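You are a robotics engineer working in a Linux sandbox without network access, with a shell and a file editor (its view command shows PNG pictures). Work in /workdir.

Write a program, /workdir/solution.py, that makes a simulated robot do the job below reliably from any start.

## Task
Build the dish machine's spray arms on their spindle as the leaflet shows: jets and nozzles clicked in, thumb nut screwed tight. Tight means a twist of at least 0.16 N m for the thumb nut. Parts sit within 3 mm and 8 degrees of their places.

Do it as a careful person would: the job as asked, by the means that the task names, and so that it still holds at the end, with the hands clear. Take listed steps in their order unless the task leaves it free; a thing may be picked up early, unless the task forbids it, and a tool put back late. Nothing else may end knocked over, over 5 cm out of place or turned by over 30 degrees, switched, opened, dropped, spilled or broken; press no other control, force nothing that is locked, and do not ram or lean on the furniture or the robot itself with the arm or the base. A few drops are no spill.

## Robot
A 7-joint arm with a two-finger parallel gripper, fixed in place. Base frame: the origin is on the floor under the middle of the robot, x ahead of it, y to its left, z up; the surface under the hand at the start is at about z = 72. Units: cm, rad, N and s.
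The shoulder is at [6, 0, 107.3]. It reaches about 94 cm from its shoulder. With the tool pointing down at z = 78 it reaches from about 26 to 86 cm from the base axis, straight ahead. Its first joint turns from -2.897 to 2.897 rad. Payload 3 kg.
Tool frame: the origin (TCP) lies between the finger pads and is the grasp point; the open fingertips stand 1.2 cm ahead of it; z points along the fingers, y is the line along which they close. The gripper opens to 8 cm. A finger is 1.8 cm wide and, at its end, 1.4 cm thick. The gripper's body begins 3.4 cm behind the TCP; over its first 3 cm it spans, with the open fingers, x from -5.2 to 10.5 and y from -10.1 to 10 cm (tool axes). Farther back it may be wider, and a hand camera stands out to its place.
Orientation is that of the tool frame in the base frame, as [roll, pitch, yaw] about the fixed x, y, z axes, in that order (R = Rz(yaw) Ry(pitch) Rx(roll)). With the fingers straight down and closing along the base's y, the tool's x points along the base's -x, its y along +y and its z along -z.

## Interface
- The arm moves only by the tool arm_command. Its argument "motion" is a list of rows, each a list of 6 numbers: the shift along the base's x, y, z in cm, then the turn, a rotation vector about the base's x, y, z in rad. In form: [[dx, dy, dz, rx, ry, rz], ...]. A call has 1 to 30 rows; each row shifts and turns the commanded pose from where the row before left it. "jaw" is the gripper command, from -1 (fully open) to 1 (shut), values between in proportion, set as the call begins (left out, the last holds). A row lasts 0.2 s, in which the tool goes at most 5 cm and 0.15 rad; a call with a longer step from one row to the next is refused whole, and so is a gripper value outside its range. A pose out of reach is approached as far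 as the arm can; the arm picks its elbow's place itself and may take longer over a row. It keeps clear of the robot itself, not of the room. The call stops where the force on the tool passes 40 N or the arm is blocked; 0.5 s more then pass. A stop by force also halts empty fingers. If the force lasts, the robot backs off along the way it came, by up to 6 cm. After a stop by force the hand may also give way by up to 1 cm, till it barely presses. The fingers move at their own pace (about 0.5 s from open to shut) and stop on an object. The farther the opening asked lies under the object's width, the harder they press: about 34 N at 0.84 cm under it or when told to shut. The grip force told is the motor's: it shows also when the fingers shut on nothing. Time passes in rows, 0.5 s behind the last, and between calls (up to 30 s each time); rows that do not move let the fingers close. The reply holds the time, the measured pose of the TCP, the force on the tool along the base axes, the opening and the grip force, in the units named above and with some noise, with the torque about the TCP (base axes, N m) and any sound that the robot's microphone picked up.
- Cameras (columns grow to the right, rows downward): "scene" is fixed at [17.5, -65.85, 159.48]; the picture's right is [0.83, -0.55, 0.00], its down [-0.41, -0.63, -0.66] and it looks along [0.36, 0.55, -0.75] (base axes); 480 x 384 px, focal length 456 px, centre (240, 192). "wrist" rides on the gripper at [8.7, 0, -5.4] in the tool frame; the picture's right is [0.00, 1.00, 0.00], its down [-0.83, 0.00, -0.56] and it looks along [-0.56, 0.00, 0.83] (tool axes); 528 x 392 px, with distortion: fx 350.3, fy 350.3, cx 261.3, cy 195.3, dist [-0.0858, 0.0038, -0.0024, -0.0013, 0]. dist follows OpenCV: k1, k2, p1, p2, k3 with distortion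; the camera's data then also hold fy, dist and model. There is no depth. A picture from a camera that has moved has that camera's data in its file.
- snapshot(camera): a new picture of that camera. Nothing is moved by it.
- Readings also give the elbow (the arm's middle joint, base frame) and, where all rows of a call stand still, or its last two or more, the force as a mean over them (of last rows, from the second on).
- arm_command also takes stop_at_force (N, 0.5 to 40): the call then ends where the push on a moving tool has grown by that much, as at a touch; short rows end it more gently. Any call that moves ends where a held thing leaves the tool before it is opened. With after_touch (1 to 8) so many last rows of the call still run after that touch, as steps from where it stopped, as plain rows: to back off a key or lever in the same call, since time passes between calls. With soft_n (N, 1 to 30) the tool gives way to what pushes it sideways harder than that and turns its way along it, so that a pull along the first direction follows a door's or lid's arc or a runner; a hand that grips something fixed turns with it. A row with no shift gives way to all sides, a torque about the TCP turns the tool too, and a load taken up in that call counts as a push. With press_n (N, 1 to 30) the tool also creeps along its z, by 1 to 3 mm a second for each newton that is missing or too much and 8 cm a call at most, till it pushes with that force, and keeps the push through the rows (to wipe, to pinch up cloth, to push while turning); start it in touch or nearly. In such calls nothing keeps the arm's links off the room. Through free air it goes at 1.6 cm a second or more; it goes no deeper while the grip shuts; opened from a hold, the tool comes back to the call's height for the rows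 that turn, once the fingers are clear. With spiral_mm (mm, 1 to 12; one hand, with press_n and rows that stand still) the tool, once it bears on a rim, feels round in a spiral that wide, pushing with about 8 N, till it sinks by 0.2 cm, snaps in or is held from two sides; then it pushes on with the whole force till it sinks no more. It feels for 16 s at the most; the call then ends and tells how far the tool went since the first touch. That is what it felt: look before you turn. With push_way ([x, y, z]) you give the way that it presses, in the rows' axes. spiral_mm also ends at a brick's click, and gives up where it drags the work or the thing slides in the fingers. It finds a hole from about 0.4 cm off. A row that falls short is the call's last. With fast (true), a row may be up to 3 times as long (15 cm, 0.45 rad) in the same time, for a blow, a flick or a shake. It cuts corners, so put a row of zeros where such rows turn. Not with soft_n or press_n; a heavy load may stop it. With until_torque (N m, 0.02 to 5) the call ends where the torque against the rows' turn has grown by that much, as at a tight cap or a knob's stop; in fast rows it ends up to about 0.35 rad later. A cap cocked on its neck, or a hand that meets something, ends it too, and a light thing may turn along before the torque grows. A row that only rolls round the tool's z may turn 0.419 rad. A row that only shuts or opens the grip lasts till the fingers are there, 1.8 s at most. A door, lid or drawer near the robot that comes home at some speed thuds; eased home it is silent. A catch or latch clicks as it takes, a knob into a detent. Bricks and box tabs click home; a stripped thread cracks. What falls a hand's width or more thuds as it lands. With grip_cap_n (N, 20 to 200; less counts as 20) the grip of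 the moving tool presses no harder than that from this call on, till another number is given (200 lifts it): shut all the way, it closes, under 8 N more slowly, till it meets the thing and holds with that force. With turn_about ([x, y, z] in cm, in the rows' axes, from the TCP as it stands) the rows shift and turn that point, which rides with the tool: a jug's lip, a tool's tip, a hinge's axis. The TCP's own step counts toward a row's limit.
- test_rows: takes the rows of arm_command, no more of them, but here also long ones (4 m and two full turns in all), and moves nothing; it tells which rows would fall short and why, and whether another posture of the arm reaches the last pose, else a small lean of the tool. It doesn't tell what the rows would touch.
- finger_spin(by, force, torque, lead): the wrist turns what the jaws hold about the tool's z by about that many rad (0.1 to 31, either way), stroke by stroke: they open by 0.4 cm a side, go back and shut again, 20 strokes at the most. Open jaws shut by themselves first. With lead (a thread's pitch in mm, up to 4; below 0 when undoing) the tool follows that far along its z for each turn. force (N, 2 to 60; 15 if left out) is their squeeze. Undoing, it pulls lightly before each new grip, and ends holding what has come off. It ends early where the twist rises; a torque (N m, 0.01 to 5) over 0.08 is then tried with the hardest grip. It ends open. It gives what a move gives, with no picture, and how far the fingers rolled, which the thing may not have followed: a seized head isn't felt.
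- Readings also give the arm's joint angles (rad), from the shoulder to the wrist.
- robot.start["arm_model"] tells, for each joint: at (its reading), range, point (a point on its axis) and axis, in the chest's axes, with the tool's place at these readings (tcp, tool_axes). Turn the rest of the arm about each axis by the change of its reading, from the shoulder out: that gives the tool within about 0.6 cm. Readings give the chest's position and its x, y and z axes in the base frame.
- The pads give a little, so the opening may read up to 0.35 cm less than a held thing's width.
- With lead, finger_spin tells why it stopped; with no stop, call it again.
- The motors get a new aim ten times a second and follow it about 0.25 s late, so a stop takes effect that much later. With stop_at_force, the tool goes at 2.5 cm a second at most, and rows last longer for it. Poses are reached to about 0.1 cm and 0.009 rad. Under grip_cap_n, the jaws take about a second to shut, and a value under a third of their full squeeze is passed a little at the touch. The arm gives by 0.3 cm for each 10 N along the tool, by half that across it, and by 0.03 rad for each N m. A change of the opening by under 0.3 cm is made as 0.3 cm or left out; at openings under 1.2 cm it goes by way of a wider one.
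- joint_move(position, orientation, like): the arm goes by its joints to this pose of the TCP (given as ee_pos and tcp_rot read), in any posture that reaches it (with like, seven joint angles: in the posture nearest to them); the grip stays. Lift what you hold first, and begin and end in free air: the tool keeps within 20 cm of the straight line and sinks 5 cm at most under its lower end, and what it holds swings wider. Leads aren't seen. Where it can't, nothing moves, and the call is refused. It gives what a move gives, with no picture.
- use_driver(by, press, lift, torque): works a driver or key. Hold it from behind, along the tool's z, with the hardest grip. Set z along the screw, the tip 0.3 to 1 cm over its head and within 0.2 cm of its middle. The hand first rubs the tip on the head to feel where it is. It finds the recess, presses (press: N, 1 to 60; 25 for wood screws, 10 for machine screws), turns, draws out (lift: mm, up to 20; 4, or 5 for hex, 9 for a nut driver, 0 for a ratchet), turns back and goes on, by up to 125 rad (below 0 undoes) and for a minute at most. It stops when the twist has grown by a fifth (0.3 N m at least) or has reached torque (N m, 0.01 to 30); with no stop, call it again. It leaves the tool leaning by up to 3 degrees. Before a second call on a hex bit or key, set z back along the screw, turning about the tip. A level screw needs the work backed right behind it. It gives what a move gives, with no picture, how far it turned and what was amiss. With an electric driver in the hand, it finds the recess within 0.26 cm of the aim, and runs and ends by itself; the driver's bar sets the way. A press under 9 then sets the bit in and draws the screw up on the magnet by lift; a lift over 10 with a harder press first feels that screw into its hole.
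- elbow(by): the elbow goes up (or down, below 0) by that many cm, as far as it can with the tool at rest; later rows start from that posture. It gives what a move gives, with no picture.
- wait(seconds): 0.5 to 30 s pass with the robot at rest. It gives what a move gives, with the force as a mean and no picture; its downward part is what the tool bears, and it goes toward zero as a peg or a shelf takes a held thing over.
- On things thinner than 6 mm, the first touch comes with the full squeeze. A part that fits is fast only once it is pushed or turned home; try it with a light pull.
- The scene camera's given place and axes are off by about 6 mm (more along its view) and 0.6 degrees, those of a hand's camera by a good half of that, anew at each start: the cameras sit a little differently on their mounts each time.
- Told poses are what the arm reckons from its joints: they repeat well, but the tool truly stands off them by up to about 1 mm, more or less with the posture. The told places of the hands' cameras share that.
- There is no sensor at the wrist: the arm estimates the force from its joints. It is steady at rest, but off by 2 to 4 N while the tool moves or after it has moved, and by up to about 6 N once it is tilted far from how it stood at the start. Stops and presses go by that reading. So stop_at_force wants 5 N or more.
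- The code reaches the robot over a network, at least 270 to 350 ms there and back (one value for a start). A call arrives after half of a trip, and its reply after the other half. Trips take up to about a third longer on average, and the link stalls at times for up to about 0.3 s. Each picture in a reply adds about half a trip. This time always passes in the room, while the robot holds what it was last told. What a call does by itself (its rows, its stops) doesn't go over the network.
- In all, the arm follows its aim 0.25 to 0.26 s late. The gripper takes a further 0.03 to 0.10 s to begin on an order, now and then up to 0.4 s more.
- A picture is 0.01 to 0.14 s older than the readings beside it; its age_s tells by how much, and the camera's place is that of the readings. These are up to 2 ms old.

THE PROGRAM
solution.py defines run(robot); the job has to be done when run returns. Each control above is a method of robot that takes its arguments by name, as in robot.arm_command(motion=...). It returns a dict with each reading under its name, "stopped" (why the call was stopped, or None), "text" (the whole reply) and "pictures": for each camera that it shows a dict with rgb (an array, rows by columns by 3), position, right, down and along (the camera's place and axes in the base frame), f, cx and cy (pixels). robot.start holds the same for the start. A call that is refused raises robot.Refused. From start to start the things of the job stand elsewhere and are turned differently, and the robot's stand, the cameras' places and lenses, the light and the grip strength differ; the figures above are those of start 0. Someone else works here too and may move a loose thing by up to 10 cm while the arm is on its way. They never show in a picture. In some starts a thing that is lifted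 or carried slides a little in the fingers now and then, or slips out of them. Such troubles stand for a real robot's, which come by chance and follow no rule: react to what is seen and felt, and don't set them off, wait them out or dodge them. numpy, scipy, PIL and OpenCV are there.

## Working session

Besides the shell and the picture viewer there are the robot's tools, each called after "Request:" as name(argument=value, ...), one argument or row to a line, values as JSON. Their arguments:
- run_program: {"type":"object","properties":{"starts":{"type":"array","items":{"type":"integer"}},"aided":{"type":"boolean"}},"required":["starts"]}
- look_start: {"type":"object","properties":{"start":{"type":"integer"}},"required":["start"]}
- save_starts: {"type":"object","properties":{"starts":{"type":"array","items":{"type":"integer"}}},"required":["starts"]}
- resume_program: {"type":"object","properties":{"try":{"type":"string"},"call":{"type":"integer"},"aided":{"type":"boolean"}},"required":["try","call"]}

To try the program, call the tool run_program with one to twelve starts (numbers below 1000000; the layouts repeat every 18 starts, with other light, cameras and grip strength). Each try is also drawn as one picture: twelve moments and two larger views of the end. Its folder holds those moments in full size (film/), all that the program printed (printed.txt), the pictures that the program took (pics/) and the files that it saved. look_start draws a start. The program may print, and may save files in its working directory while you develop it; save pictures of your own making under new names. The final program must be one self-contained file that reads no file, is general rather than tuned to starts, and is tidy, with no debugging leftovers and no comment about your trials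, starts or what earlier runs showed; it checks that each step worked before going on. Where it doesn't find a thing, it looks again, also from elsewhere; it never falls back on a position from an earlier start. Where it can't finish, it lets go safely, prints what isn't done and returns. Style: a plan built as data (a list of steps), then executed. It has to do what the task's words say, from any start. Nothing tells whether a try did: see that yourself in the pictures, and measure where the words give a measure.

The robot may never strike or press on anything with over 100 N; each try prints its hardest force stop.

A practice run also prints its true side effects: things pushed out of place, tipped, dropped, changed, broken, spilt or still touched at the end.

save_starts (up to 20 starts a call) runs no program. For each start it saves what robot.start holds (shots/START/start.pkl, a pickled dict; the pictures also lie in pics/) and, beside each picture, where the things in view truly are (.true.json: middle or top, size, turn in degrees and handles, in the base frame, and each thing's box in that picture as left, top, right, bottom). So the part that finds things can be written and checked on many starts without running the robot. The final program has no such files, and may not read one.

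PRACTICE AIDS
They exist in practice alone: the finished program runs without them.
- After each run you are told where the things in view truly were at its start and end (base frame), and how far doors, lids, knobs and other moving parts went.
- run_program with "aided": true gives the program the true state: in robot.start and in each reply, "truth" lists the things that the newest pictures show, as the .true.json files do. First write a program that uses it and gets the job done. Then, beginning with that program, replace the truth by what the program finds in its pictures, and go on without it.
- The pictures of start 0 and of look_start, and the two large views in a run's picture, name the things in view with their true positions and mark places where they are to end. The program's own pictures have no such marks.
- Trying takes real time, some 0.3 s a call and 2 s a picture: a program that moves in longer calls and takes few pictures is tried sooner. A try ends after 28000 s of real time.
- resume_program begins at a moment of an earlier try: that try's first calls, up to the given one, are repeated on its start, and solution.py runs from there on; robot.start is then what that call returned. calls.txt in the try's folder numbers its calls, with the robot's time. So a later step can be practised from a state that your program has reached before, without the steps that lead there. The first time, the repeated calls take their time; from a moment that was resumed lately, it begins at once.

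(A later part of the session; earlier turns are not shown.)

View /workdir/runs/072_start454/film.png

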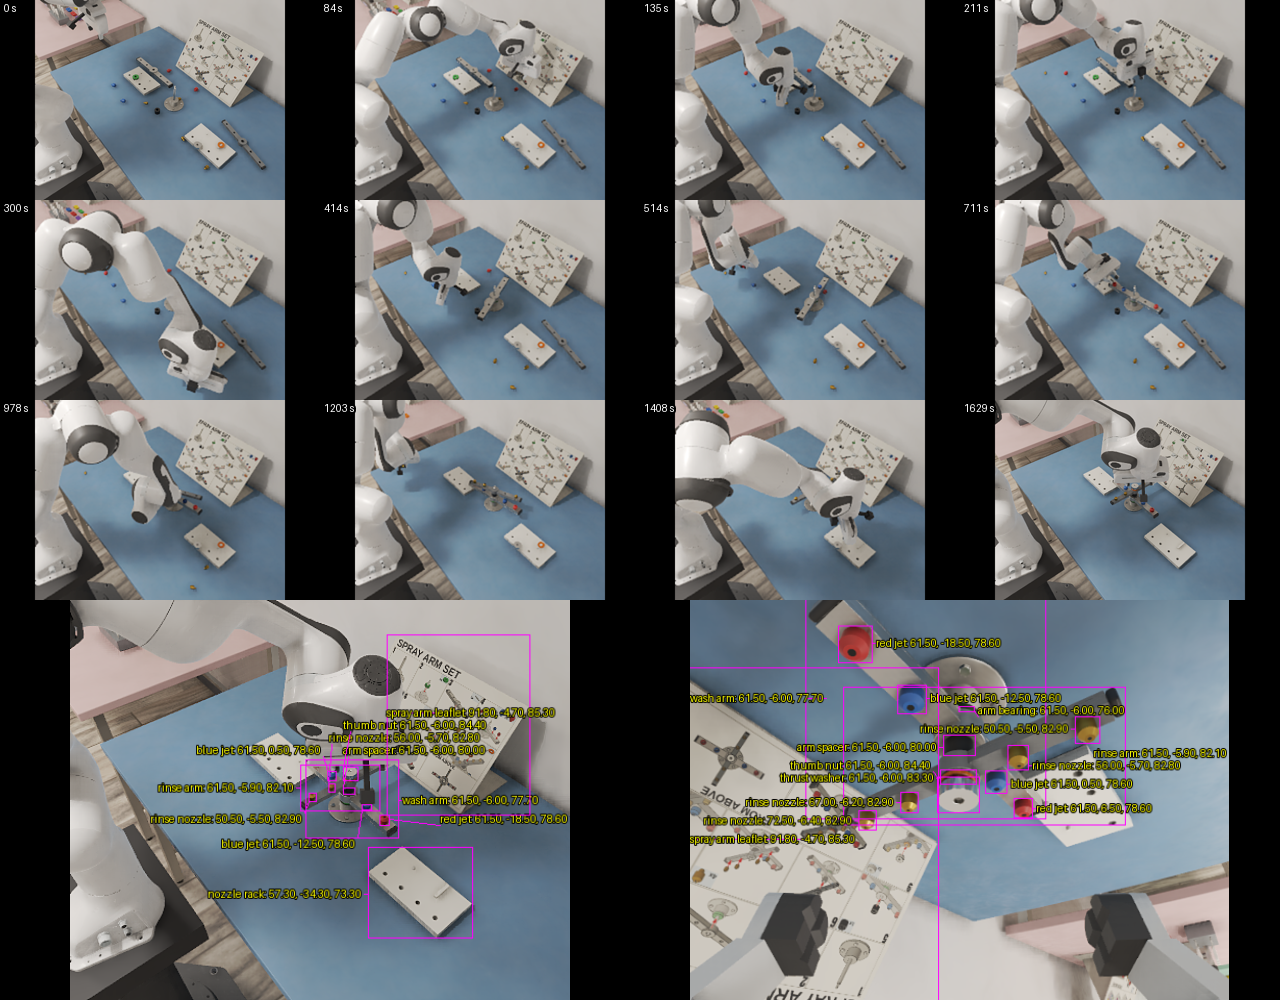

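Request:
run_program(
  starts=[461,462,463,464,465,466,467,468,469,470,471,472],
)

```text
start 461: the program ran to its end; ended at 558 s after 240 calls; force stops 0; side effects: none; picture: runs/073_start461/film.png
truly, at the start (base frame, cm): arm bearing middle [85.6, -2.3, 72.5], turned 83.0 degrees; wash arm middle [82.9, 28.6, 73.2], turned -110.0 degrees; arm spacer middle [67.7, 8.8, 75.0], turned -5.0 degrees; rinse arm middle [84.6, -28.6, 73.0], turned -67.0 degrees; thrust washer middle [67.0, -33.9, 74.8], turned -101.0 degrees; red jet middle [90.4, 1.0, 73.0], turned 86.0 degrees; blue jet middle [61.4, 35.4, 73.0], turned 43.0 degrees; blue jet middle [71.9, 32.0, 73.0], turned -27.0 degrees; red jet middle [59.3, 3.5, 73.0], turned -142.0 degrees; rinse nozzle middle [73.5, 4.6, 72.7], turned 148.0 degrees; rinse nozzle middle [69.6, -12.7, 72.7], turned 104.0 degrees; rinse nozzle middle [61.7, -8.7, 72.7], turned -26.0 degrees; rinse nozzle middle [69.7, -38.8, 72.7], turned 86.0 degrees; thumb nut middle [80.9, -25.4, 73.2], turned 6.0 degrees; jet rack middle [64.3, 17.3, 73.2], turned -88.0 degrees
truly, at the end (base frame, cm): wash arm middle [76.4, -6.0, 77.7], turned -49.0 degrees; rinse arm middle [84.6, -28.6, 73.0], turned -67.0 degrees; thrust washer middle [67.0, -33.9, 74.8], turned -101.0 degrees; red jet middle [50.8, -23.2, 73.1], turned 60.0 degrees; blue jet middle [72.1, -1.1, 78.6], turned -138.0 degrees; red jet middle [84.7, -15.3, 78.7], turned -138.0 degrees; rinse nozzle middle [47.0, -33.1, 72.8], turned -120.0 degrees; rinse nozzle middle [61.7, -8.7, 72.7], turned -26.0 degrees; rinse nozzle middle [69.7, -38.8, 72.7], turned 86.0 degrees; thumb nut middle [47.5, -11.8, 72.8], turned -23.0 degrees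; nozzle rack middle [65.0, -29.5, 73.3], turned -101.0 degrees; spray arm leaflet middle [105.4, 1.9, 85.3], turned -94.0 degrees
Hitch: the fingers have no room over the red jet
Hitch: the fingers have no room over the red jet
Hitch: the fingers have no room over the red jet
Hitch: the fingers have no room over the red jet
Hitch: the fingers have no room over the red jet
Hitch: the fingers have no room over the red jet
Hitch: the fingers have no room over the red jet
Hitch: the fingers have no room over the red jet
Not done: first red jet in an outer socket; second red jet in an outer socket; second blue jet in an inner socket; spacer on the spindle; rinse arm on the spindle; first nozzle in the rinse arm; second nozzle in the rinse arm; third nozzle in the rinse arm; fourth nozzle in the rinse arm; arms crossed; washer on the spindle; thumb nut screwed tight; arms still crossed

start 462: the program ran to its end; ended at 1650 s after 714 calls; force stops 0; side effects: none; picture: runs/073_start462/film.png
truly, at the start (base frame, cm): arm bearing middle [57.3, 42.1, 74.4], turned -72.0 degrees; wash arm middle [75.8, 35.2, 73.2], turned 92.0 degrees; arm spacer middle [59.8, 15.3, 73.1], turned 14.0 degrees; rinse arm middle [75.4, -7.6, 73.0], turned -84.0 degrees; thrust washer middle [62.1, -17.0, 74.8], turned -87.0 degrees; red jet middle [44.6, 26.8, 73.0], turned -112.0 degrees; blue jet middle [54.7, 53.2, 73.0], turned 132.0 degrees; blue jet middle [69.8, 52.1, 73.0], turned 76.0 degrees; red jet middle [39.9, 33.1, 73.0], turned 25.0 degrees; rinse nozzle middle [54.7, 0.3, 72.7], turned -126.0 degrees; rinse nozzle middle [82.3, 10.9, 72.7], turned -131.0 degrees; rinse nozzle middle [54.6, -27.0, 72.7], turned 13.0 degrees; rinse nozzle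 middle [71.2, 10.0, 72.7], turned -111.0 degrees; thumb nut middle [51.8, -17.5, 72.8], turned -29.0 degrees; nozzle rack middle [59.1, -13.1, 73.3], turned -87.0 degrees
truly, at the end (base frame, cm): wash arm middle [66.5, 14.0, 77.7], turned 90.0 degrees; arm spacer middle [66.5, 14.0, 80.0], turned -15.0 degrees; rinse arm middle [66.5, 14.0, 82.1], turned 1.0 degrees; thrust washer middle [66.6, 14.0, 83.3], turned -55.0 degrees; red jet middle [66.4, 26.5, 78.6], turned 57.0 degrees; blue jet middle [66.5, 7.5, 78.6], turned -178.0 degrees; blue jet middle [66.4, 20.5, 78.6], turned -159.0 degrees; red jet middle [66.6, 1.5, 78.6], turned -154.0 degrees; rinse nozzle middle [55.5, 13.8, 83.0], turned -170.0 degrees; rinse nozzle middle [61.0, 13.9, 82.9], turned 58.0 degrees; rinse nozzle middle [77.5, 14.2, 83.0], turned 60.0 degrees; rinse nozzle middle [72.0, 14.1, 82.9], turned 93.0 degrees; thumb nut middle [66.5, 14.0, 84.4], turned 15.0 degrees; nozzle rack middle [59.1, -13.1, 73.3], turned -87.0 degrees; jet rack middle [61.1, 35.9, 73.2], turned -86.0 degrees; spray arm leaflet middle [96.7, 16.4, 85.3], turned -90.0 degrees
Hitch: the nozzle is not where it was
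The spray arms are built.

start 463: the program ran to its end; ended at 1566 s after 632 calls; force stops 0; side effects: none; picture: runs/073_start463/film.png
truly, at the start (base frame, cm): arm bearing middle [40.3, 43.0, 72.5], turned 28.0 degrees; wash arm middle [36.9, 78.5, 73.2], turned 120.0 degrees; arm spacer middle [56.2, 43.8, 73.1], turned -166.0 degrees; rinse arm middle [72.2, 43.6, 73.0], turned 131.0 degrees; thrust washer middle [71.6, 27.8, 74.8], turned -45.0 degrees; red jet middle [24.8, 57.3, 73.0], turned -64.0 degrees; blue jet middle [11.7, 59.3, 73.0], turned -167.0 degrees; blue jet middle [50.6, 31.6, 73.0], turned 7.0 degrees; red jet middle [53.7, 60.2, 73.0], turned 15.0 degrees; rinse nozzle middle [57.2, 54.7, 72.7], turned -120.0 degrees; rinse nozzle middle [43.8, 36.2, 72.7], turned 54.0 degrees; rinse nozzle middle [50.6, 38.9, 72.7], turned -132.0 degrees; rinse nozzle middle [60.5, 24.1, 72.7], turned 156.0 degrees; thumb nut middle [60.8, 58.0, 72.8], turned 17.0 degrees
truly, at the end (base frame, cm): wash arm middle [51.3, 49.9, 77.7], turned 137.0 degrees; arm spacer middle [51.3, 49.9, 80.0], turned 143.0 degrees; rinse arm middle [51.3, 49.8, 82.1], turned -133.0 degrees; thrust washer middle [51.3, 49.8, 83.3], turned -22.0 degrees; red jet middle [42.1, 58.4, 78.6], turned -149.0 degrees; blue jet middle [56.0, 45.5, 78.6], turned -125.0 degrees; blue jet middle [46.5, 54.3, 78.6], turned -141.0 degrees; red jet middle [60.4, 41.4, 78.6], turned -153.0 degrees; rinse nozzle middle [43.8, 41.8, 82.9], turned -122.0 degrees; rinse nozzle middle [55.0, 53.8, 82.9], turned 165.0 degrees; rinse nozzle middle [47.5, 45.8, 82.9], turned 144.0 degrees; rinse nozzle middle [58.7, 57.9, 82.9], turned 175.0 degrees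; thumb nut middle [51.3, 49.8, 84.4], turned 98.0 degrees; jet rack middle [30.1, 65.4, 73.2], turned -45.0 degrees; spray arm leaflet middle [66.8, 75.3, 85.3], turned -45.0 degrees; nozzle rack middle [66.8, 28.6, 73.3], turned -45.0 degrees
Hitch: the fingers met something on their way to the nozzle
Hitch: the red jet missed its socket
Hitch: the nozzle is not where it was
The spray arms are built.

start 464: the program ran to its end; ended at 1415 s after 588 calls; force stops 0; side effects: none; picture: runs/073_start464/film.png
truly, at the start (base frame, cm): arm bearing middle [48.5, 14.0, 72.5], turned 1.0 degrees; wash arm middle [72.7, 19.4, 73.2], turned -84.0 degrees; arm spacer middle [55.3, 2.8, 73.1], turned 157.0 degrees; rinse arm middle [64.6, -28.9, 73.0], turned -84.0 degrees; thrust washer middle [52.9, -37.1, 74.8], turned -91.0 degrees; red jet middle [43.3, 11.0, 73.0], turned -171.0 degrees; blue jet middle [65.0, 4.5, 73.0], turned -69.0 degrees; blue jet middle [45.7, 26.1, 73.0], turned -24.0 degrees; red jet middle [51.5, -10.7, 73.0], turned 162.0 degrees; rinse nozzle middle [77.1, -20.2, 72.7], turned -142.0 degrees; rinse nozzle middle [73.2, -19.9, 72.7], turned 42.0 degrees; rinse nozzle middle [58.9, -46.4, 72.7], turned -164.0 degrees; rinse nozzle middle [49.7, -16.3, 72.7], turned 136.0 degrees; thumb nut middle [71.9, -4.0, 72.8], turned -162.0 degrees; nozzle rack middle [50.1, -33.1, 73.3], turned -91.0 degrees
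truly, at the end (base frame, cm): wash arm middle [61.5, -6.0, 77.7], turned -89.0 degrees; arm spacer middle [61.5, -6.0, 80.0], turned -158.0 degrees; rinse arm middle [61.5, -6.0, 82.1], turned 2.0 degrees; thrust washer middle [61.5, -6.0, 83.3], turned -59.0 degrees; red jet middle [61.6, -18.5, 78.6], turned -13.0 degrees; blue jet middle [61.6, -12.5, 78.6], turned -167.0 degrees; blue jet middle [61.4, 0.5, 78.6], turned 173.0 degrees; red jet middle [61.3, 6.5, 78.6], turned 125.0 degrees; rinse nozzle middle [56.0, -6.2, 82.9], turned -90.0 degrees; rinse nozzle middle [66.9, -5.8, 82.9], turned -68.0 degrees; rinse nozzle middle [50.4, -6.4, 82.9], turned 175.0 degrees; rinse nozzle middle [72.4, -5.7, 82.9], turned -31.0 degrees; thumb nut middle [61.5, -6.0, 84.4], turned -170.0 degrees; jet rack middle [57.5, 20.0, 73.2], turned -90.0 degrees; spray arm leaflet middle [90.6, -13.9, 85.3], turned -91.0 degrees; nozzle rack middle [49.9, -33.0, 73.3], turned -89.0 degrees
The spray arms are built.

start 465: the program ran to its end; ended at 1420 s after 611 calls; force stops 0; side effects: none; picture: runs/073_start465/film.png
truly, at the start (base frame, cm): arm bearing middle [46.3, 8.1, 73.5], turned -125.0 degrees; wash arm middle [70.4, 23.5, 73.2], turned -103.0 degrees; arm spacer middle [80.5, 26.0, 73.1], turned -60.0 degrees; rinse arm middle [78.8, -19.5, 73.0], turned 90.0 degrees; thrust washer middle [66.4, -35.0, 74.8], turned -87.0 degrees; red jet middle [58.2, 33.3, 73.0], turned -153.0 degrees; blue jet middle [78.8, 1.4, 73.0], turned -135.0 degrees; blue jet middle [49.2, -2.7, 73.0], turned -149.0 degrees; red jet middle [61.5, 1.9, 73.0], turned 85.0 degrees; rinse nozzle middle [62.2, -17.7, 72.7], turned -80.0 degrees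; rinse nozzle middle [53.7, -28.3, 72.7], turned 93.0 degrees; rinse nozzle middle [67.0, -13.2, 72.7], turned 142.0 degrees; rinse nozzle middle [65.9, -45.3, 72.7], turned -19.0 degrees; thumb nut middle [73.9, -39.3, 72.8], turned -28.0 degrees; nozzle rack middle [63.4, -31.1, 73.3], turned -87.0 degrees
truly, at the end (base frame, cm): wash arm middle [66.6, -6.0, 77.7], turned -92.0 degrees; arm spacer middle [66.6, -6.0, 80.0], turned -76.0 degrees; rinse arm middle [66.5, -6.0, 82.1], turned 179.0 degrees; thrust washer middle [66.4, -6.0, 83.3], turned -80.0 degrees; red jet middle [66.2, -18.5, 78.6], turned -31.0 degrees; blue jet middle [66.4, -12.5, 78.6], turned -139.0 degrees; blue jet middle [66.8, 0.5, 78.6], turned 172.0 degrees; red jet middle [66.9, 6.5, 78.6], turned 177.0 degrees; rinse nozzle middle [77.5, -6.3, 82.9], turned -101.0 degrees; rinse nozzle middle [61.0, -5.9, 82.9], turned -93.0 degrees; rinse nozzle middle [72.0, -6.2, 82.9], turned 8.0 degrees; rinse nozzle middle [55.5, -5.8, 82.8], turned 171.0 degrees; thumb nut middle [66.5, -6.0, 84.4], turned -13.0 degrees; jet rack middle [52.9, 11.7, 73.2], turned -88.0 degrees; nozzle rack middle [63.4, -31.1, 73.3], turned -87.0 degrees; spray arm leaflet middle [95.6, -3.7, 85.3], turned -87.0 degrees
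Hitch: the arm did not get through: stopped in row 3: the held thing left the tool; the commanded pose is now the measured one
The spray arms are built.

start 466: the program ran to its end; ended at 1696 s after 735 calls; force stops 0; side effects: none; picture: runs/073_start466/film.png
truly, at the start (base frame, cm): arm bearing middle [69.6, -9.7, 72.8], turned -160.0 degrees; wash arm middle [82.2, 13.0, 73.2], turned 78.0 degrees; arm spacer middle [65.9, -4.9, 73.1], turned 101.0 degrees; rinse arm middle [81.2, -45.2, 73.0], turned -117.0 degrees; thrust washer middle [68.6, -49.1, 74.8], turned -89.0 degrees; red jet middle [61.9, -11.0, 73.0], turned -22.0 degrees; blue jet middle [84.8, -14.2, 73.0], turned -123.0 degrees; blue jet middle [73.5, 25.3, 73.0], turned -167.0 degrees; red jet middle [77.9, -8.6, 73.0], turned -96.0 degrees; rinse nozzle middle [55.8, -34.9, 72.7], turned -74.0 degrees; rinse nozzle middle [85.5, -21.3, 72.7], turned 54.0 degrees; rinse nozzle middle [81.6, -25.0, 72.7], turned 134.0 degrees; rinse nozzle middle [73.6, -20.0, 73.3], turned 34.0 degrees; thumb nut middle [75.3, -30.6, 72.8], turned -3.0 degrees
truly, at the end (base frame, cm): wash arm middle [71.6, -16.0, 77.7], turned -91.0 degrees; arm spacer middle [71.6, -16.0, 80.0], turned 165.0 degrees; rinse arm middle [71.6, -16.0, 82.1], turned 179.0 degrees; thrust washer middle [71.5, -16.1, 83.3], turned -29.0 degrees; red jet middle [71.7, -3.5, 78.6], turned 174.0 degrees; blue jet middle [71.5, -22.5, 78.6], turned -176.0 degrees; blue jet middle [71.6, -9.5, 78.6], turned 171.0 degrees; red jet middle [71.4, -28.5, 78.6], turned -102.0 degrees; rinse nozzle middle [77.0, -16.1, 82.8], turned -72.0 degrees; rinse nozzle middle [82.5, -16.2, 82.9], turned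 -61.0 degrees; rinse nozzle middle [66.1, -15.8, 82.9], turned -75.0 degrees; rinse nozzle middle [60.5, -15.8, 83.0], turned -176.0 degrees; thumb nut middle [71.5, -16.0, 84.4], turned 36.0 degrees; jet rack middle [67.5, 10.0, 73.2], turned -90.0 degrees; spray arm leaflet middle [102.3, -17.3, 85.3], turned -90.0 degrees; nozzle rack middle [65.7, -45.1, 73.3], turned -89.0 degrees
Hitch: the arm did not get through: out of reach
The spray arms are built.

start 467: the program ran to its end; ended at 2299 s after 987 calls; force stops 0; side effects: none; picture: runs/073_start467/film.png
truly, at the start (base frame, cm): arm bearing middle [30.6, 61.7, 74.4], turned 13.0 degrees; wash arm middle [41.2, 74.1, 73.2], turned -53.0 degrees; arm spacer middle [61.8, 51.7, 73.1], turned 14.0 degrees; rinse arm middle [77.7, 36.1, 73.0], turned 124.0 degrees; thrust washer middle [71.6, 27.8, 74.8], turned -45.0 degrees; red jet middle [10.7, 65.2, 73.0], turned -70.0 degrees; blue jet middle [38.4, 48.3, 73.0], turned -89.0 degrees; blue jet middle [47.6, 38.6, 73.0], turned 109.0 degrees; red jet middle [24.0, 43.8, 73.0], turned -85.0 degrees; rinse nozzle middle [77.8, 20.8, 72.7], turned -57.0 degrees; rinse nozzle middle [42.0, 50.9, 72.7], turned 113.0 degrees; rinse nozzle middle [54.8, 35.5, 72.7], turned -55.0 degrees; rinse nozzle middle [54.0, 30.4, 72.7], turned 19.0 degrees; thumb nut middle [57.9, 45.7, 72.8], turned 159.0 degrees
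truly, at the end (base frame, cm): arm bearing middle [51.3, 49.8, 76.0], turned 6.0 degrees; wash arm middle [51.3, 49.8, 77.7], turned -135.0 degrees; arm spacer middle [51.3, 49.8, 80.0], turned 45.0 degrees; rinse arm middle [51.3, 49.9, 82.1], turned 137.0 degrees; thrust washer middle [51.2, 49.8, 83.3], turned -14.0 degrees; red jet middle [60.2, 58.6, 78.6], turned -44.0 degrees; blue jet middle [46.7, 45.2, 78.6], turned -31.0 degrees; blue jet middle [55.9, 54.4, 78.6], turned 115.0 degrees; red jet middle [42.4, 41.0, 78.6], turned -136.0 degrees; rinse nozzle middle [55.3, 46.2, 83.0], turned 171.0 degrees; rinse nozzle middle [43.3, 57.4, 82.9], turned 145.0 degrees; rinse nozzle middle [59.3, 42.3, 82.9], turned -14.0 degrees; rinse nozzle middle [47.3, 53.7, 82.9], turned 45.0 degrees; thumb nut middle [51.3, 49.8, 84.4], turned -54.0 degrees; jet rack middle [30.7, 65.2, 73.2], turned -42.0 degrees; nozzle rack middle [66.8, 28.6, 73.3], turned -45.0 degrees
Hitch: the blue jet is not where it was
Hitch: the wash arm has slipped out of the fingers
Hitch: the nozzle has fallen out of its socket
Hitch: the nozzle is not where it was
Hitch: the nozzle did not click in
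Hitch: the arm did not get through: stopped in row 6: the held thing left the tool; the commanded pose is now the measured one
The spray arms are built.

start 468: the program ran to its end; ended at 1796 s after 732 calls; force stops 0; side effects: none; picture: runs/073_start468/film.png
truly, at the start (base frame, cm): arm bearing middle [52.3, 11.9, 72.5], turned 104.0 degrees; wash arm middle [76.1, 16.5, 73.2], turned -74.0 degrees; arm spacer middle [71.1, -13.4, 73.4], turned 20.0 degrees; rinse arm middle [79.2, -28.4, 73.0], turned -82.0 degrees; thrust washer middle [65.8, -40.5, 74.8], turned -92.0 degrees; red jet middle [59.2, -0.4, 73.0], turned 99.0 degrees; blue jet middle [69.6, -17.7, 73.0], turned -134.0 degrees; blue jet middle [51.2, -6.9, 73.0], turned 3.0 degrees; red jet middle [37.7, 20.1, 73.0], turned 179.0 degrees; rinse nozzle middle [82.7, -10.7, 72.7], turned -169.0 degrees; rinse nozzle middle [51.7, -25.4, 72.7], turned 150.0 degrees; rinse nozzle middle [55.8, -46.4, 72.7], turned 25.0 degrees; rinse nozzle middle [69.4, -48.0, 72.7], turned 120.0 degrees; thumb nut middle [86.5, -31.5, 72.8], turned -93.0 degrees; jet rack middle [60.8, 21.8, 73.2], turned -97.0 degrees
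truly, at the end (base frame, cm): wash arm middle [66.4, -6.0, 77.7], turned -90.0 degrees; arm spacer middle [66.5, -6.0, 80.0], turned -38.0 degrees; rinse arm middle [66.4, -6.0, 82.1], turned 3.0 degrees; thrust washer middle [66.5, -6.0, 83.3], turned -61.0 degrees; red jet middle [66.5, -18.5, 78.6], turned 48.0 degrees; blue jet middle [66.4, 0.5, 78.6], turned -180.0 degrees; blue jet middle [66.5, -12.5, 78.6], turned -143.0 degrees; red jet middle [66.4, 6.5, 78.6], turned 15.0 degrees; rinse nozzle middle [77.4, -5.4, 82.9], turned 58.0 degrees; rinse nozzle middle [61.0, -6.3, 82.9], turned 103.0 degrees; rinse nozzle middle [71.9, -5.7, 82.9], turned 92.0 degrees; rinse nozzle middle [55.5, -6.6, 82.9], turned 145.0 degrees; thumb nut middle [66.5, -6.0, 84.4], turned -177.0 degrees; jet rack middle [60.8, 21.8, 73.2], turned -97.0 degrees; spray arm leaflet middle [96.4, -2.0, 85.3], turned -88.0 degrees; nozzle rack middle [63.1, -36.4, 73.3], turned -92.0 degrees
Hitch: the arm did not get through: stopped in row 11: the held thing left the tool; the commanded pose is now the measured one
Hitch: the red jet is not where it was
Hitch: the nut is not where it was
The spray arms are built.

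start 469: the program ran to its end; ended at 1639 s after 663 calls; force stops 0; side effects: none; picture: runs/073_start469/film.png
truly, at the start (base frame, cm): arm bearing middle [44.2, -31.8, 74.4], turned -48.0 degrees; wash arm middle [64.1, -45.9, 73.2], turned 59.0 degrees; arm spacer middle [34.9, -40.8, 73.1], turned 50.0 degrees; rinse arm middle [29.8, -79.0, 73.0], turned -108.0 degrees; thrust washer middle [17.3, -63.5, 74.8], turned -127.0 degrees; red jet middle [61.9, -30.4, 73.0], turned 113.0 degrees; blue jet middle [28.7, -41.4, 73.0], turned 79.0 degrees; blue jet middle [38.8, -43.2, 73.0], turned 39.0 degrees; red jet middle [43.3, -50.0, 73.0], turned 47.0 degrees; rinse nozzle middle [41.3, -57.7, 73.3], turned 116.0 degrees; rinse nozzle middle [44.7, -61.6, 72.7], turned -147.0 degrees; rinse nozzle middle [7.0, -77.5, 72.7], turned 15.0 degrees; rinse nozzle middle [31.8, -61.4, 72.7], turned 10.0 degrees; thumb nut middle [34.6, -51.2, 72.9], turned 12.0 degrees; nozzle rack middle [17.4, -58.6, 73.3], turned -127.0 degrees
truly, at the end (base frame, cm): wash arm middle [39.2, -54.8, 77.7], turned 45.0 degrees; arm spacer middle [39.2, -54.8, 80.0], turned 22.0 degrees; rinse arm middle [39.2, -54.8, 82.1], turned -44.0 degrees; thrust washer middle [39.3, -54.8, 83.3], turned -113.0 degrees; red jet middle [30.4, -63.7, 78.6], turned 136.0 degrees; blue jet middle [43.8, -50.1, 78.6], turned 126.0 degrees; blue jet middle [34.6, -59.4, 78.6], turned 165.0 degrees; red jet middle [48.0, -45.9, 78.6], turned 56.0 degrees; rinse nozzle middle [35.3, -50.9, 82.9], turned 57.0 degrees; rinse nozzle middle [31.3, -47.1, 82.9], turned -84.0 degrees; rinse nozzle middle [47.1, -62.4, 82.9], turned 15.0 degrees; rinse nozzle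 middle [43.1, -58.6, 82.9], turned -68.0 degrees; thumb nut middle [39.3, -54.8, 84.4], turned 76.0 degrees; nozzle rack middle [17.4, -58.6, 73.3], turned -127.0 degrees; jet rack middle [47.0, -26.7, 73.2], turned -122.0 degrees; spray arm leaflet middle [57.4, -78.9, 85.3], turned -136.0 degrees
Hitch: there is no way to grip the nozzle
Hitch: the arm did not get through: stopped in row 4: the held thing left the tool; the commanded pose is now the measured one
Hitch: the nozzle is not where it was
Hitch: the nozzle is not where it was
The spray arms are built.

start 470: the program ran to its end; ended at 1454 s after 592 calls; force stops 0; side effects: none; picture: runs/073_start470/film.png
truly, at the start (base frame, cm): arm bearing middle [52.6, 28.2, 72.5], turned -112.0 degrees; wash arm middle [73.4, 14.0, 73.2], turned -89.0 degrees; arm spacer middle [81.5, -1.1, 73.1], turned -102.0 degrees; rinse arm middle [73.4, -36.4, 73.0], turned -92.0 degrees; thrust washer middle [64.7, -43.4, 74.8], turned -67.0 degrees; red jet middle [53.8, -4.2, 73.0], turned -108.0 degrees; blue jet middle [81.1, 19.5, 73.0], turned 87.0 degrees; blue jet middle [63.8, -0.9, 73.0], turned 46.0 degrees; red jet middle [62.5, -22.0, 73.0], turned 46.0 degrees; rinse nozzle middle [57.7, -23.9, 72.7], turned 162.0 degrees; rinse nozzle middle [80.1, -37.3, 72.7], turned -16.0 degrees; rinse nozzle middle [68.4, -17.5, 72.7], turned 12.0 degrees; rinse nozzle middle [74.6, -17.4, 72.7], turned 166.0 degrees; thumb nut middle [74.7, -12.6, 72.8], turned 170.0 degrees; jet rack middle [62.5, 15.0, 73.2], turned -90.0 degrees
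truly, at the end (base frame, cm): wash arm middle [66.6, -11.0, 77.7], turned -89.0 degrees; arm spacer middle [66.6, -11.0, 80.0], turned -60.0 degrees; rinse arm middle [66.5, -11.0, 82.1], turned 0.0 degrees; thrust washer middle [66.5, -11.0, 83.3], turned -31.0 degrees; red jet middle [66.7, -23.5, 78.6], turned -29.0 degrees; blue jet middle [66.6, -17.5, 78.6], turned -172.0 degrees; blue jet middle [66.5, -4.5, 78.6], turned 128.0 degrees; red jet middle [66.4, 1.5, 78.6], turned 150.0 degrees; rinse nozzle middle [77.5, -10.9, 82.9], turned -80.0 degrees; rinse nozzle middle [55.4, -11.0, 82.9], turned 165.0 degrees; rinse nozzle middle [61.0, -11.0, 82.9], turned -115.0 degrees; rinse nozzle middle [72.0, -10.9, 82.9], turned -98.0 degrees; thumb nut middle [66.5, -11.0, 84.4], turned 161.0 degrees; jet rack middle [62.5, 15.0, 73.2], turned -90.0 degrees; spray arm leaflet middle [95.5, -3.9, 85.3], turned -93.0 degrees
Hitch: the blue jet is not where it was
The spray arms are built.

start 471: the program ran to its end; ended at 1921 s after 815 calls; force stops 0; side effects: none; picture: runs/073_start471/film.png
truly, at the start (base frame, cm): arm bearing middle [58.3, 24.9, 72.5], turned 139.0 degrees; wash arm middle [72.2, 2.8, 73.2], turned 88.0 degrees; arm spacer middle [57.7, -23.8, 73.1], turned 74.0 degrees; rinse arm middle [65.5, -43.4, 73.0], turned -90.0 degrees; thrust washer middle [51.5, -42.6, 74.8], turned -56.0 degrees; red jet middle [46.2, 8.8, 73.0], turned -165.0 degrees; blue jet middle [42.8, -21.7, 73.0], turned 88.0 degrees; blue jet middle [70.9, -20.8, 73.0], turned 168.0 degrees; red jet middle [47.1, -13.1, 73.0], turned -71.0 degrees; rinse nozzle middle [63.7, -10.6, 72.7], turned 61.0 degrees; rinse nozzle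 middle [73.2, -50.0, 72.7], turned 151.0 degrees; rinse nozzle middle [52.7, -24.4, 72.7], turned 61.0 degrees; rinse nozzle middle [51.2, -57.6, 72.7], turned 144.0 degrees; thumb nut middle [65.6, -21.9, 72.8], turned -12.0 degrees; jet rack middle [57.5, 10.0, 73.2], turned -90.0 degrees
truly, at the end (base frame, cm): wash arm middle [61.4, -16.0, 77.7], turned 90.0 degrees; arm spacer middle [61.5, -15.9, 80.0], turned 155.0 degrees; rinse arm middle [61.5, -15.9, 82.1], turned -1.0 degrees; thrust washer middle [61.5, -16.1, 83.3], turned -19.0 degrees; red jet middle [61.4, -28.5, 78.6], turned -30.0 degrees; blue jet middle [61.5, -9.5, 78.6], turned -132.0 degrees; blue jet middle [61.4, -22.5, 78.6], turned 12.0 degrees; red jet middle [61.5, -3.5, 78.6], turned 94.0 degrees; rinse nozzle middle [72.4, -16.2, 83.0], turned -44.0 degrees; rinse nozzle middle [50.5, -15.7, 82.9], turned 154.0 degrees; rinse nozzle middle [56.0, -15.8, 82.9], turned -84.0 degrees; rinse nozzle middle [66.9, -16.0, 82.9], turned -97.0 degrees; thumb nut middle [61.5, -16.0, 84.4], turned -179.0 degrees; nozzle rack middle [46.9, -40.8, 73.3], turned -56.0 degrees; jet rack middle [57.5, 10.0, 73.2], turned -90.0 degrees; spray arm leaflet middle [90.9, -28.7, 85.3], turned -90.0 degrees
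Hitch: the arm did not get through: stopped in row 3: the held thing left the tool; the commanded pose is now the measured one
Hitch: the arm did not get through: stopped in row 9: the held thing left the tool; the commanded pose is now the measured one
Hitch: the arm did not get through: stopped in row 14: the held thing left the tool; the commanded pose is now the measured one
Hitch: the bearing does not show in its place
Hitch: the nozzle did not click in
The spray arms are built.

start 472: the program ran to its end; ended at 1236 s after 547 calls; force stops 0; side effects: wa jet2 on the floor; picture: runs/073_start472/film.png
truly, at the start (base frame, cm): arm bearing middle [56.8, 21.1, 74.4], turned 101.0 degrees; wash arm middle [68.5, 20.0, 73.2], turned -90.0 degrees; arm spacer middle [51.5, -5.0, 73.1], turned 7.0 degrees; rinse arm middle [69.6, -42.7, 73.0], turned -102.0 degrees; thrust washer middle [60.2, -38.3, 74.8], turned -88.0 degrees; red jet middle [76.0, 14.8, 73.0], turned 166.0 degrees; blue jet middle [42.1, 11.6, 73.0], turned -48.0 degrees; blue jet middle [44.4, 24.8, 73.0], turned -64.0 degrees; red jet middle [77.0, -6.1, 73.0], turned 13.0 degrees; rinse nozzle middle [50.5, 3.1, 72.7], turned 129.0 degrees; rinse nozzle middle [65.3, -5.7, 73.3], turned 131.0 degrees; rinse nozzle middle [48.6, -41.1, 72.7], turned 179.0 degrees; rinse nozzle middle [50.5, -24.8, 72.7], turned 164.0 degrees; thumb nut middle [52.0, -32.1, 74.7], turned 40.0 degrees; jet rack middle [58.5, 18.1, 73.2], turned -90.0 degrees
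truly, at the end (base frame, cm): wash arm middle [61.6, -6.0, 77.7], turned -154.0 degrees; rinse arm middle [69.6, -42.7, 73.0], turned -102.0 degrees; thrust washer middle [60.2, -38.3, 74.8], turned -88.0 degrees; blue jet middle [67.4, -3.2, 78.6], turned 105.0 degrees; red jet middle [72.8, -0.5, 78.6], turned 83.0 degrees; rinse nozzle middle [56.1, 38.1, 72.8], turned 120.0 degrees; rinse nozzle middle [45.8, 35.3, 72.8], turned 150.0 degrees; rinse nozzle middle [48.6, -41.1, 72.7], turned 179.0 degrees; rinse nozzle middle [37.4, -43.1, 72.8], turned -121.0 degrees; thumb nut middle [52.0, -32.1, 74.7], turned 40.0 degrees; nozzle rack middle [57.3, -34.3, 73.3], turned -88.0 degrees; spray arm leaflet middle [91.8, -4.7, 85.3], turned -91.0 degrees
Hitch: the arm did not get through: stopped in row 18: the held thing left the tool; the commanded pose is now the measured one
Hitch: not found: blue jet
Hitch: not found: blue jet
Hitch: not found: blue jet
Hitch: not found: blue jet
Hitch: not found: blue jet
Hitch: not found: blue jet
Hitch: not found: blue jet
Not done: second blue jet in an inner socket; spacer on the spindle; rinse arm on the spindle; first nozzle in the rinse arm; second nozzle in the rinse arm; third nozzle in the rinse arm; fourth nozzle in the rinse arm; arms crossed; washer on the spindle; thumb nut screwed tight; arms still crossed
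```

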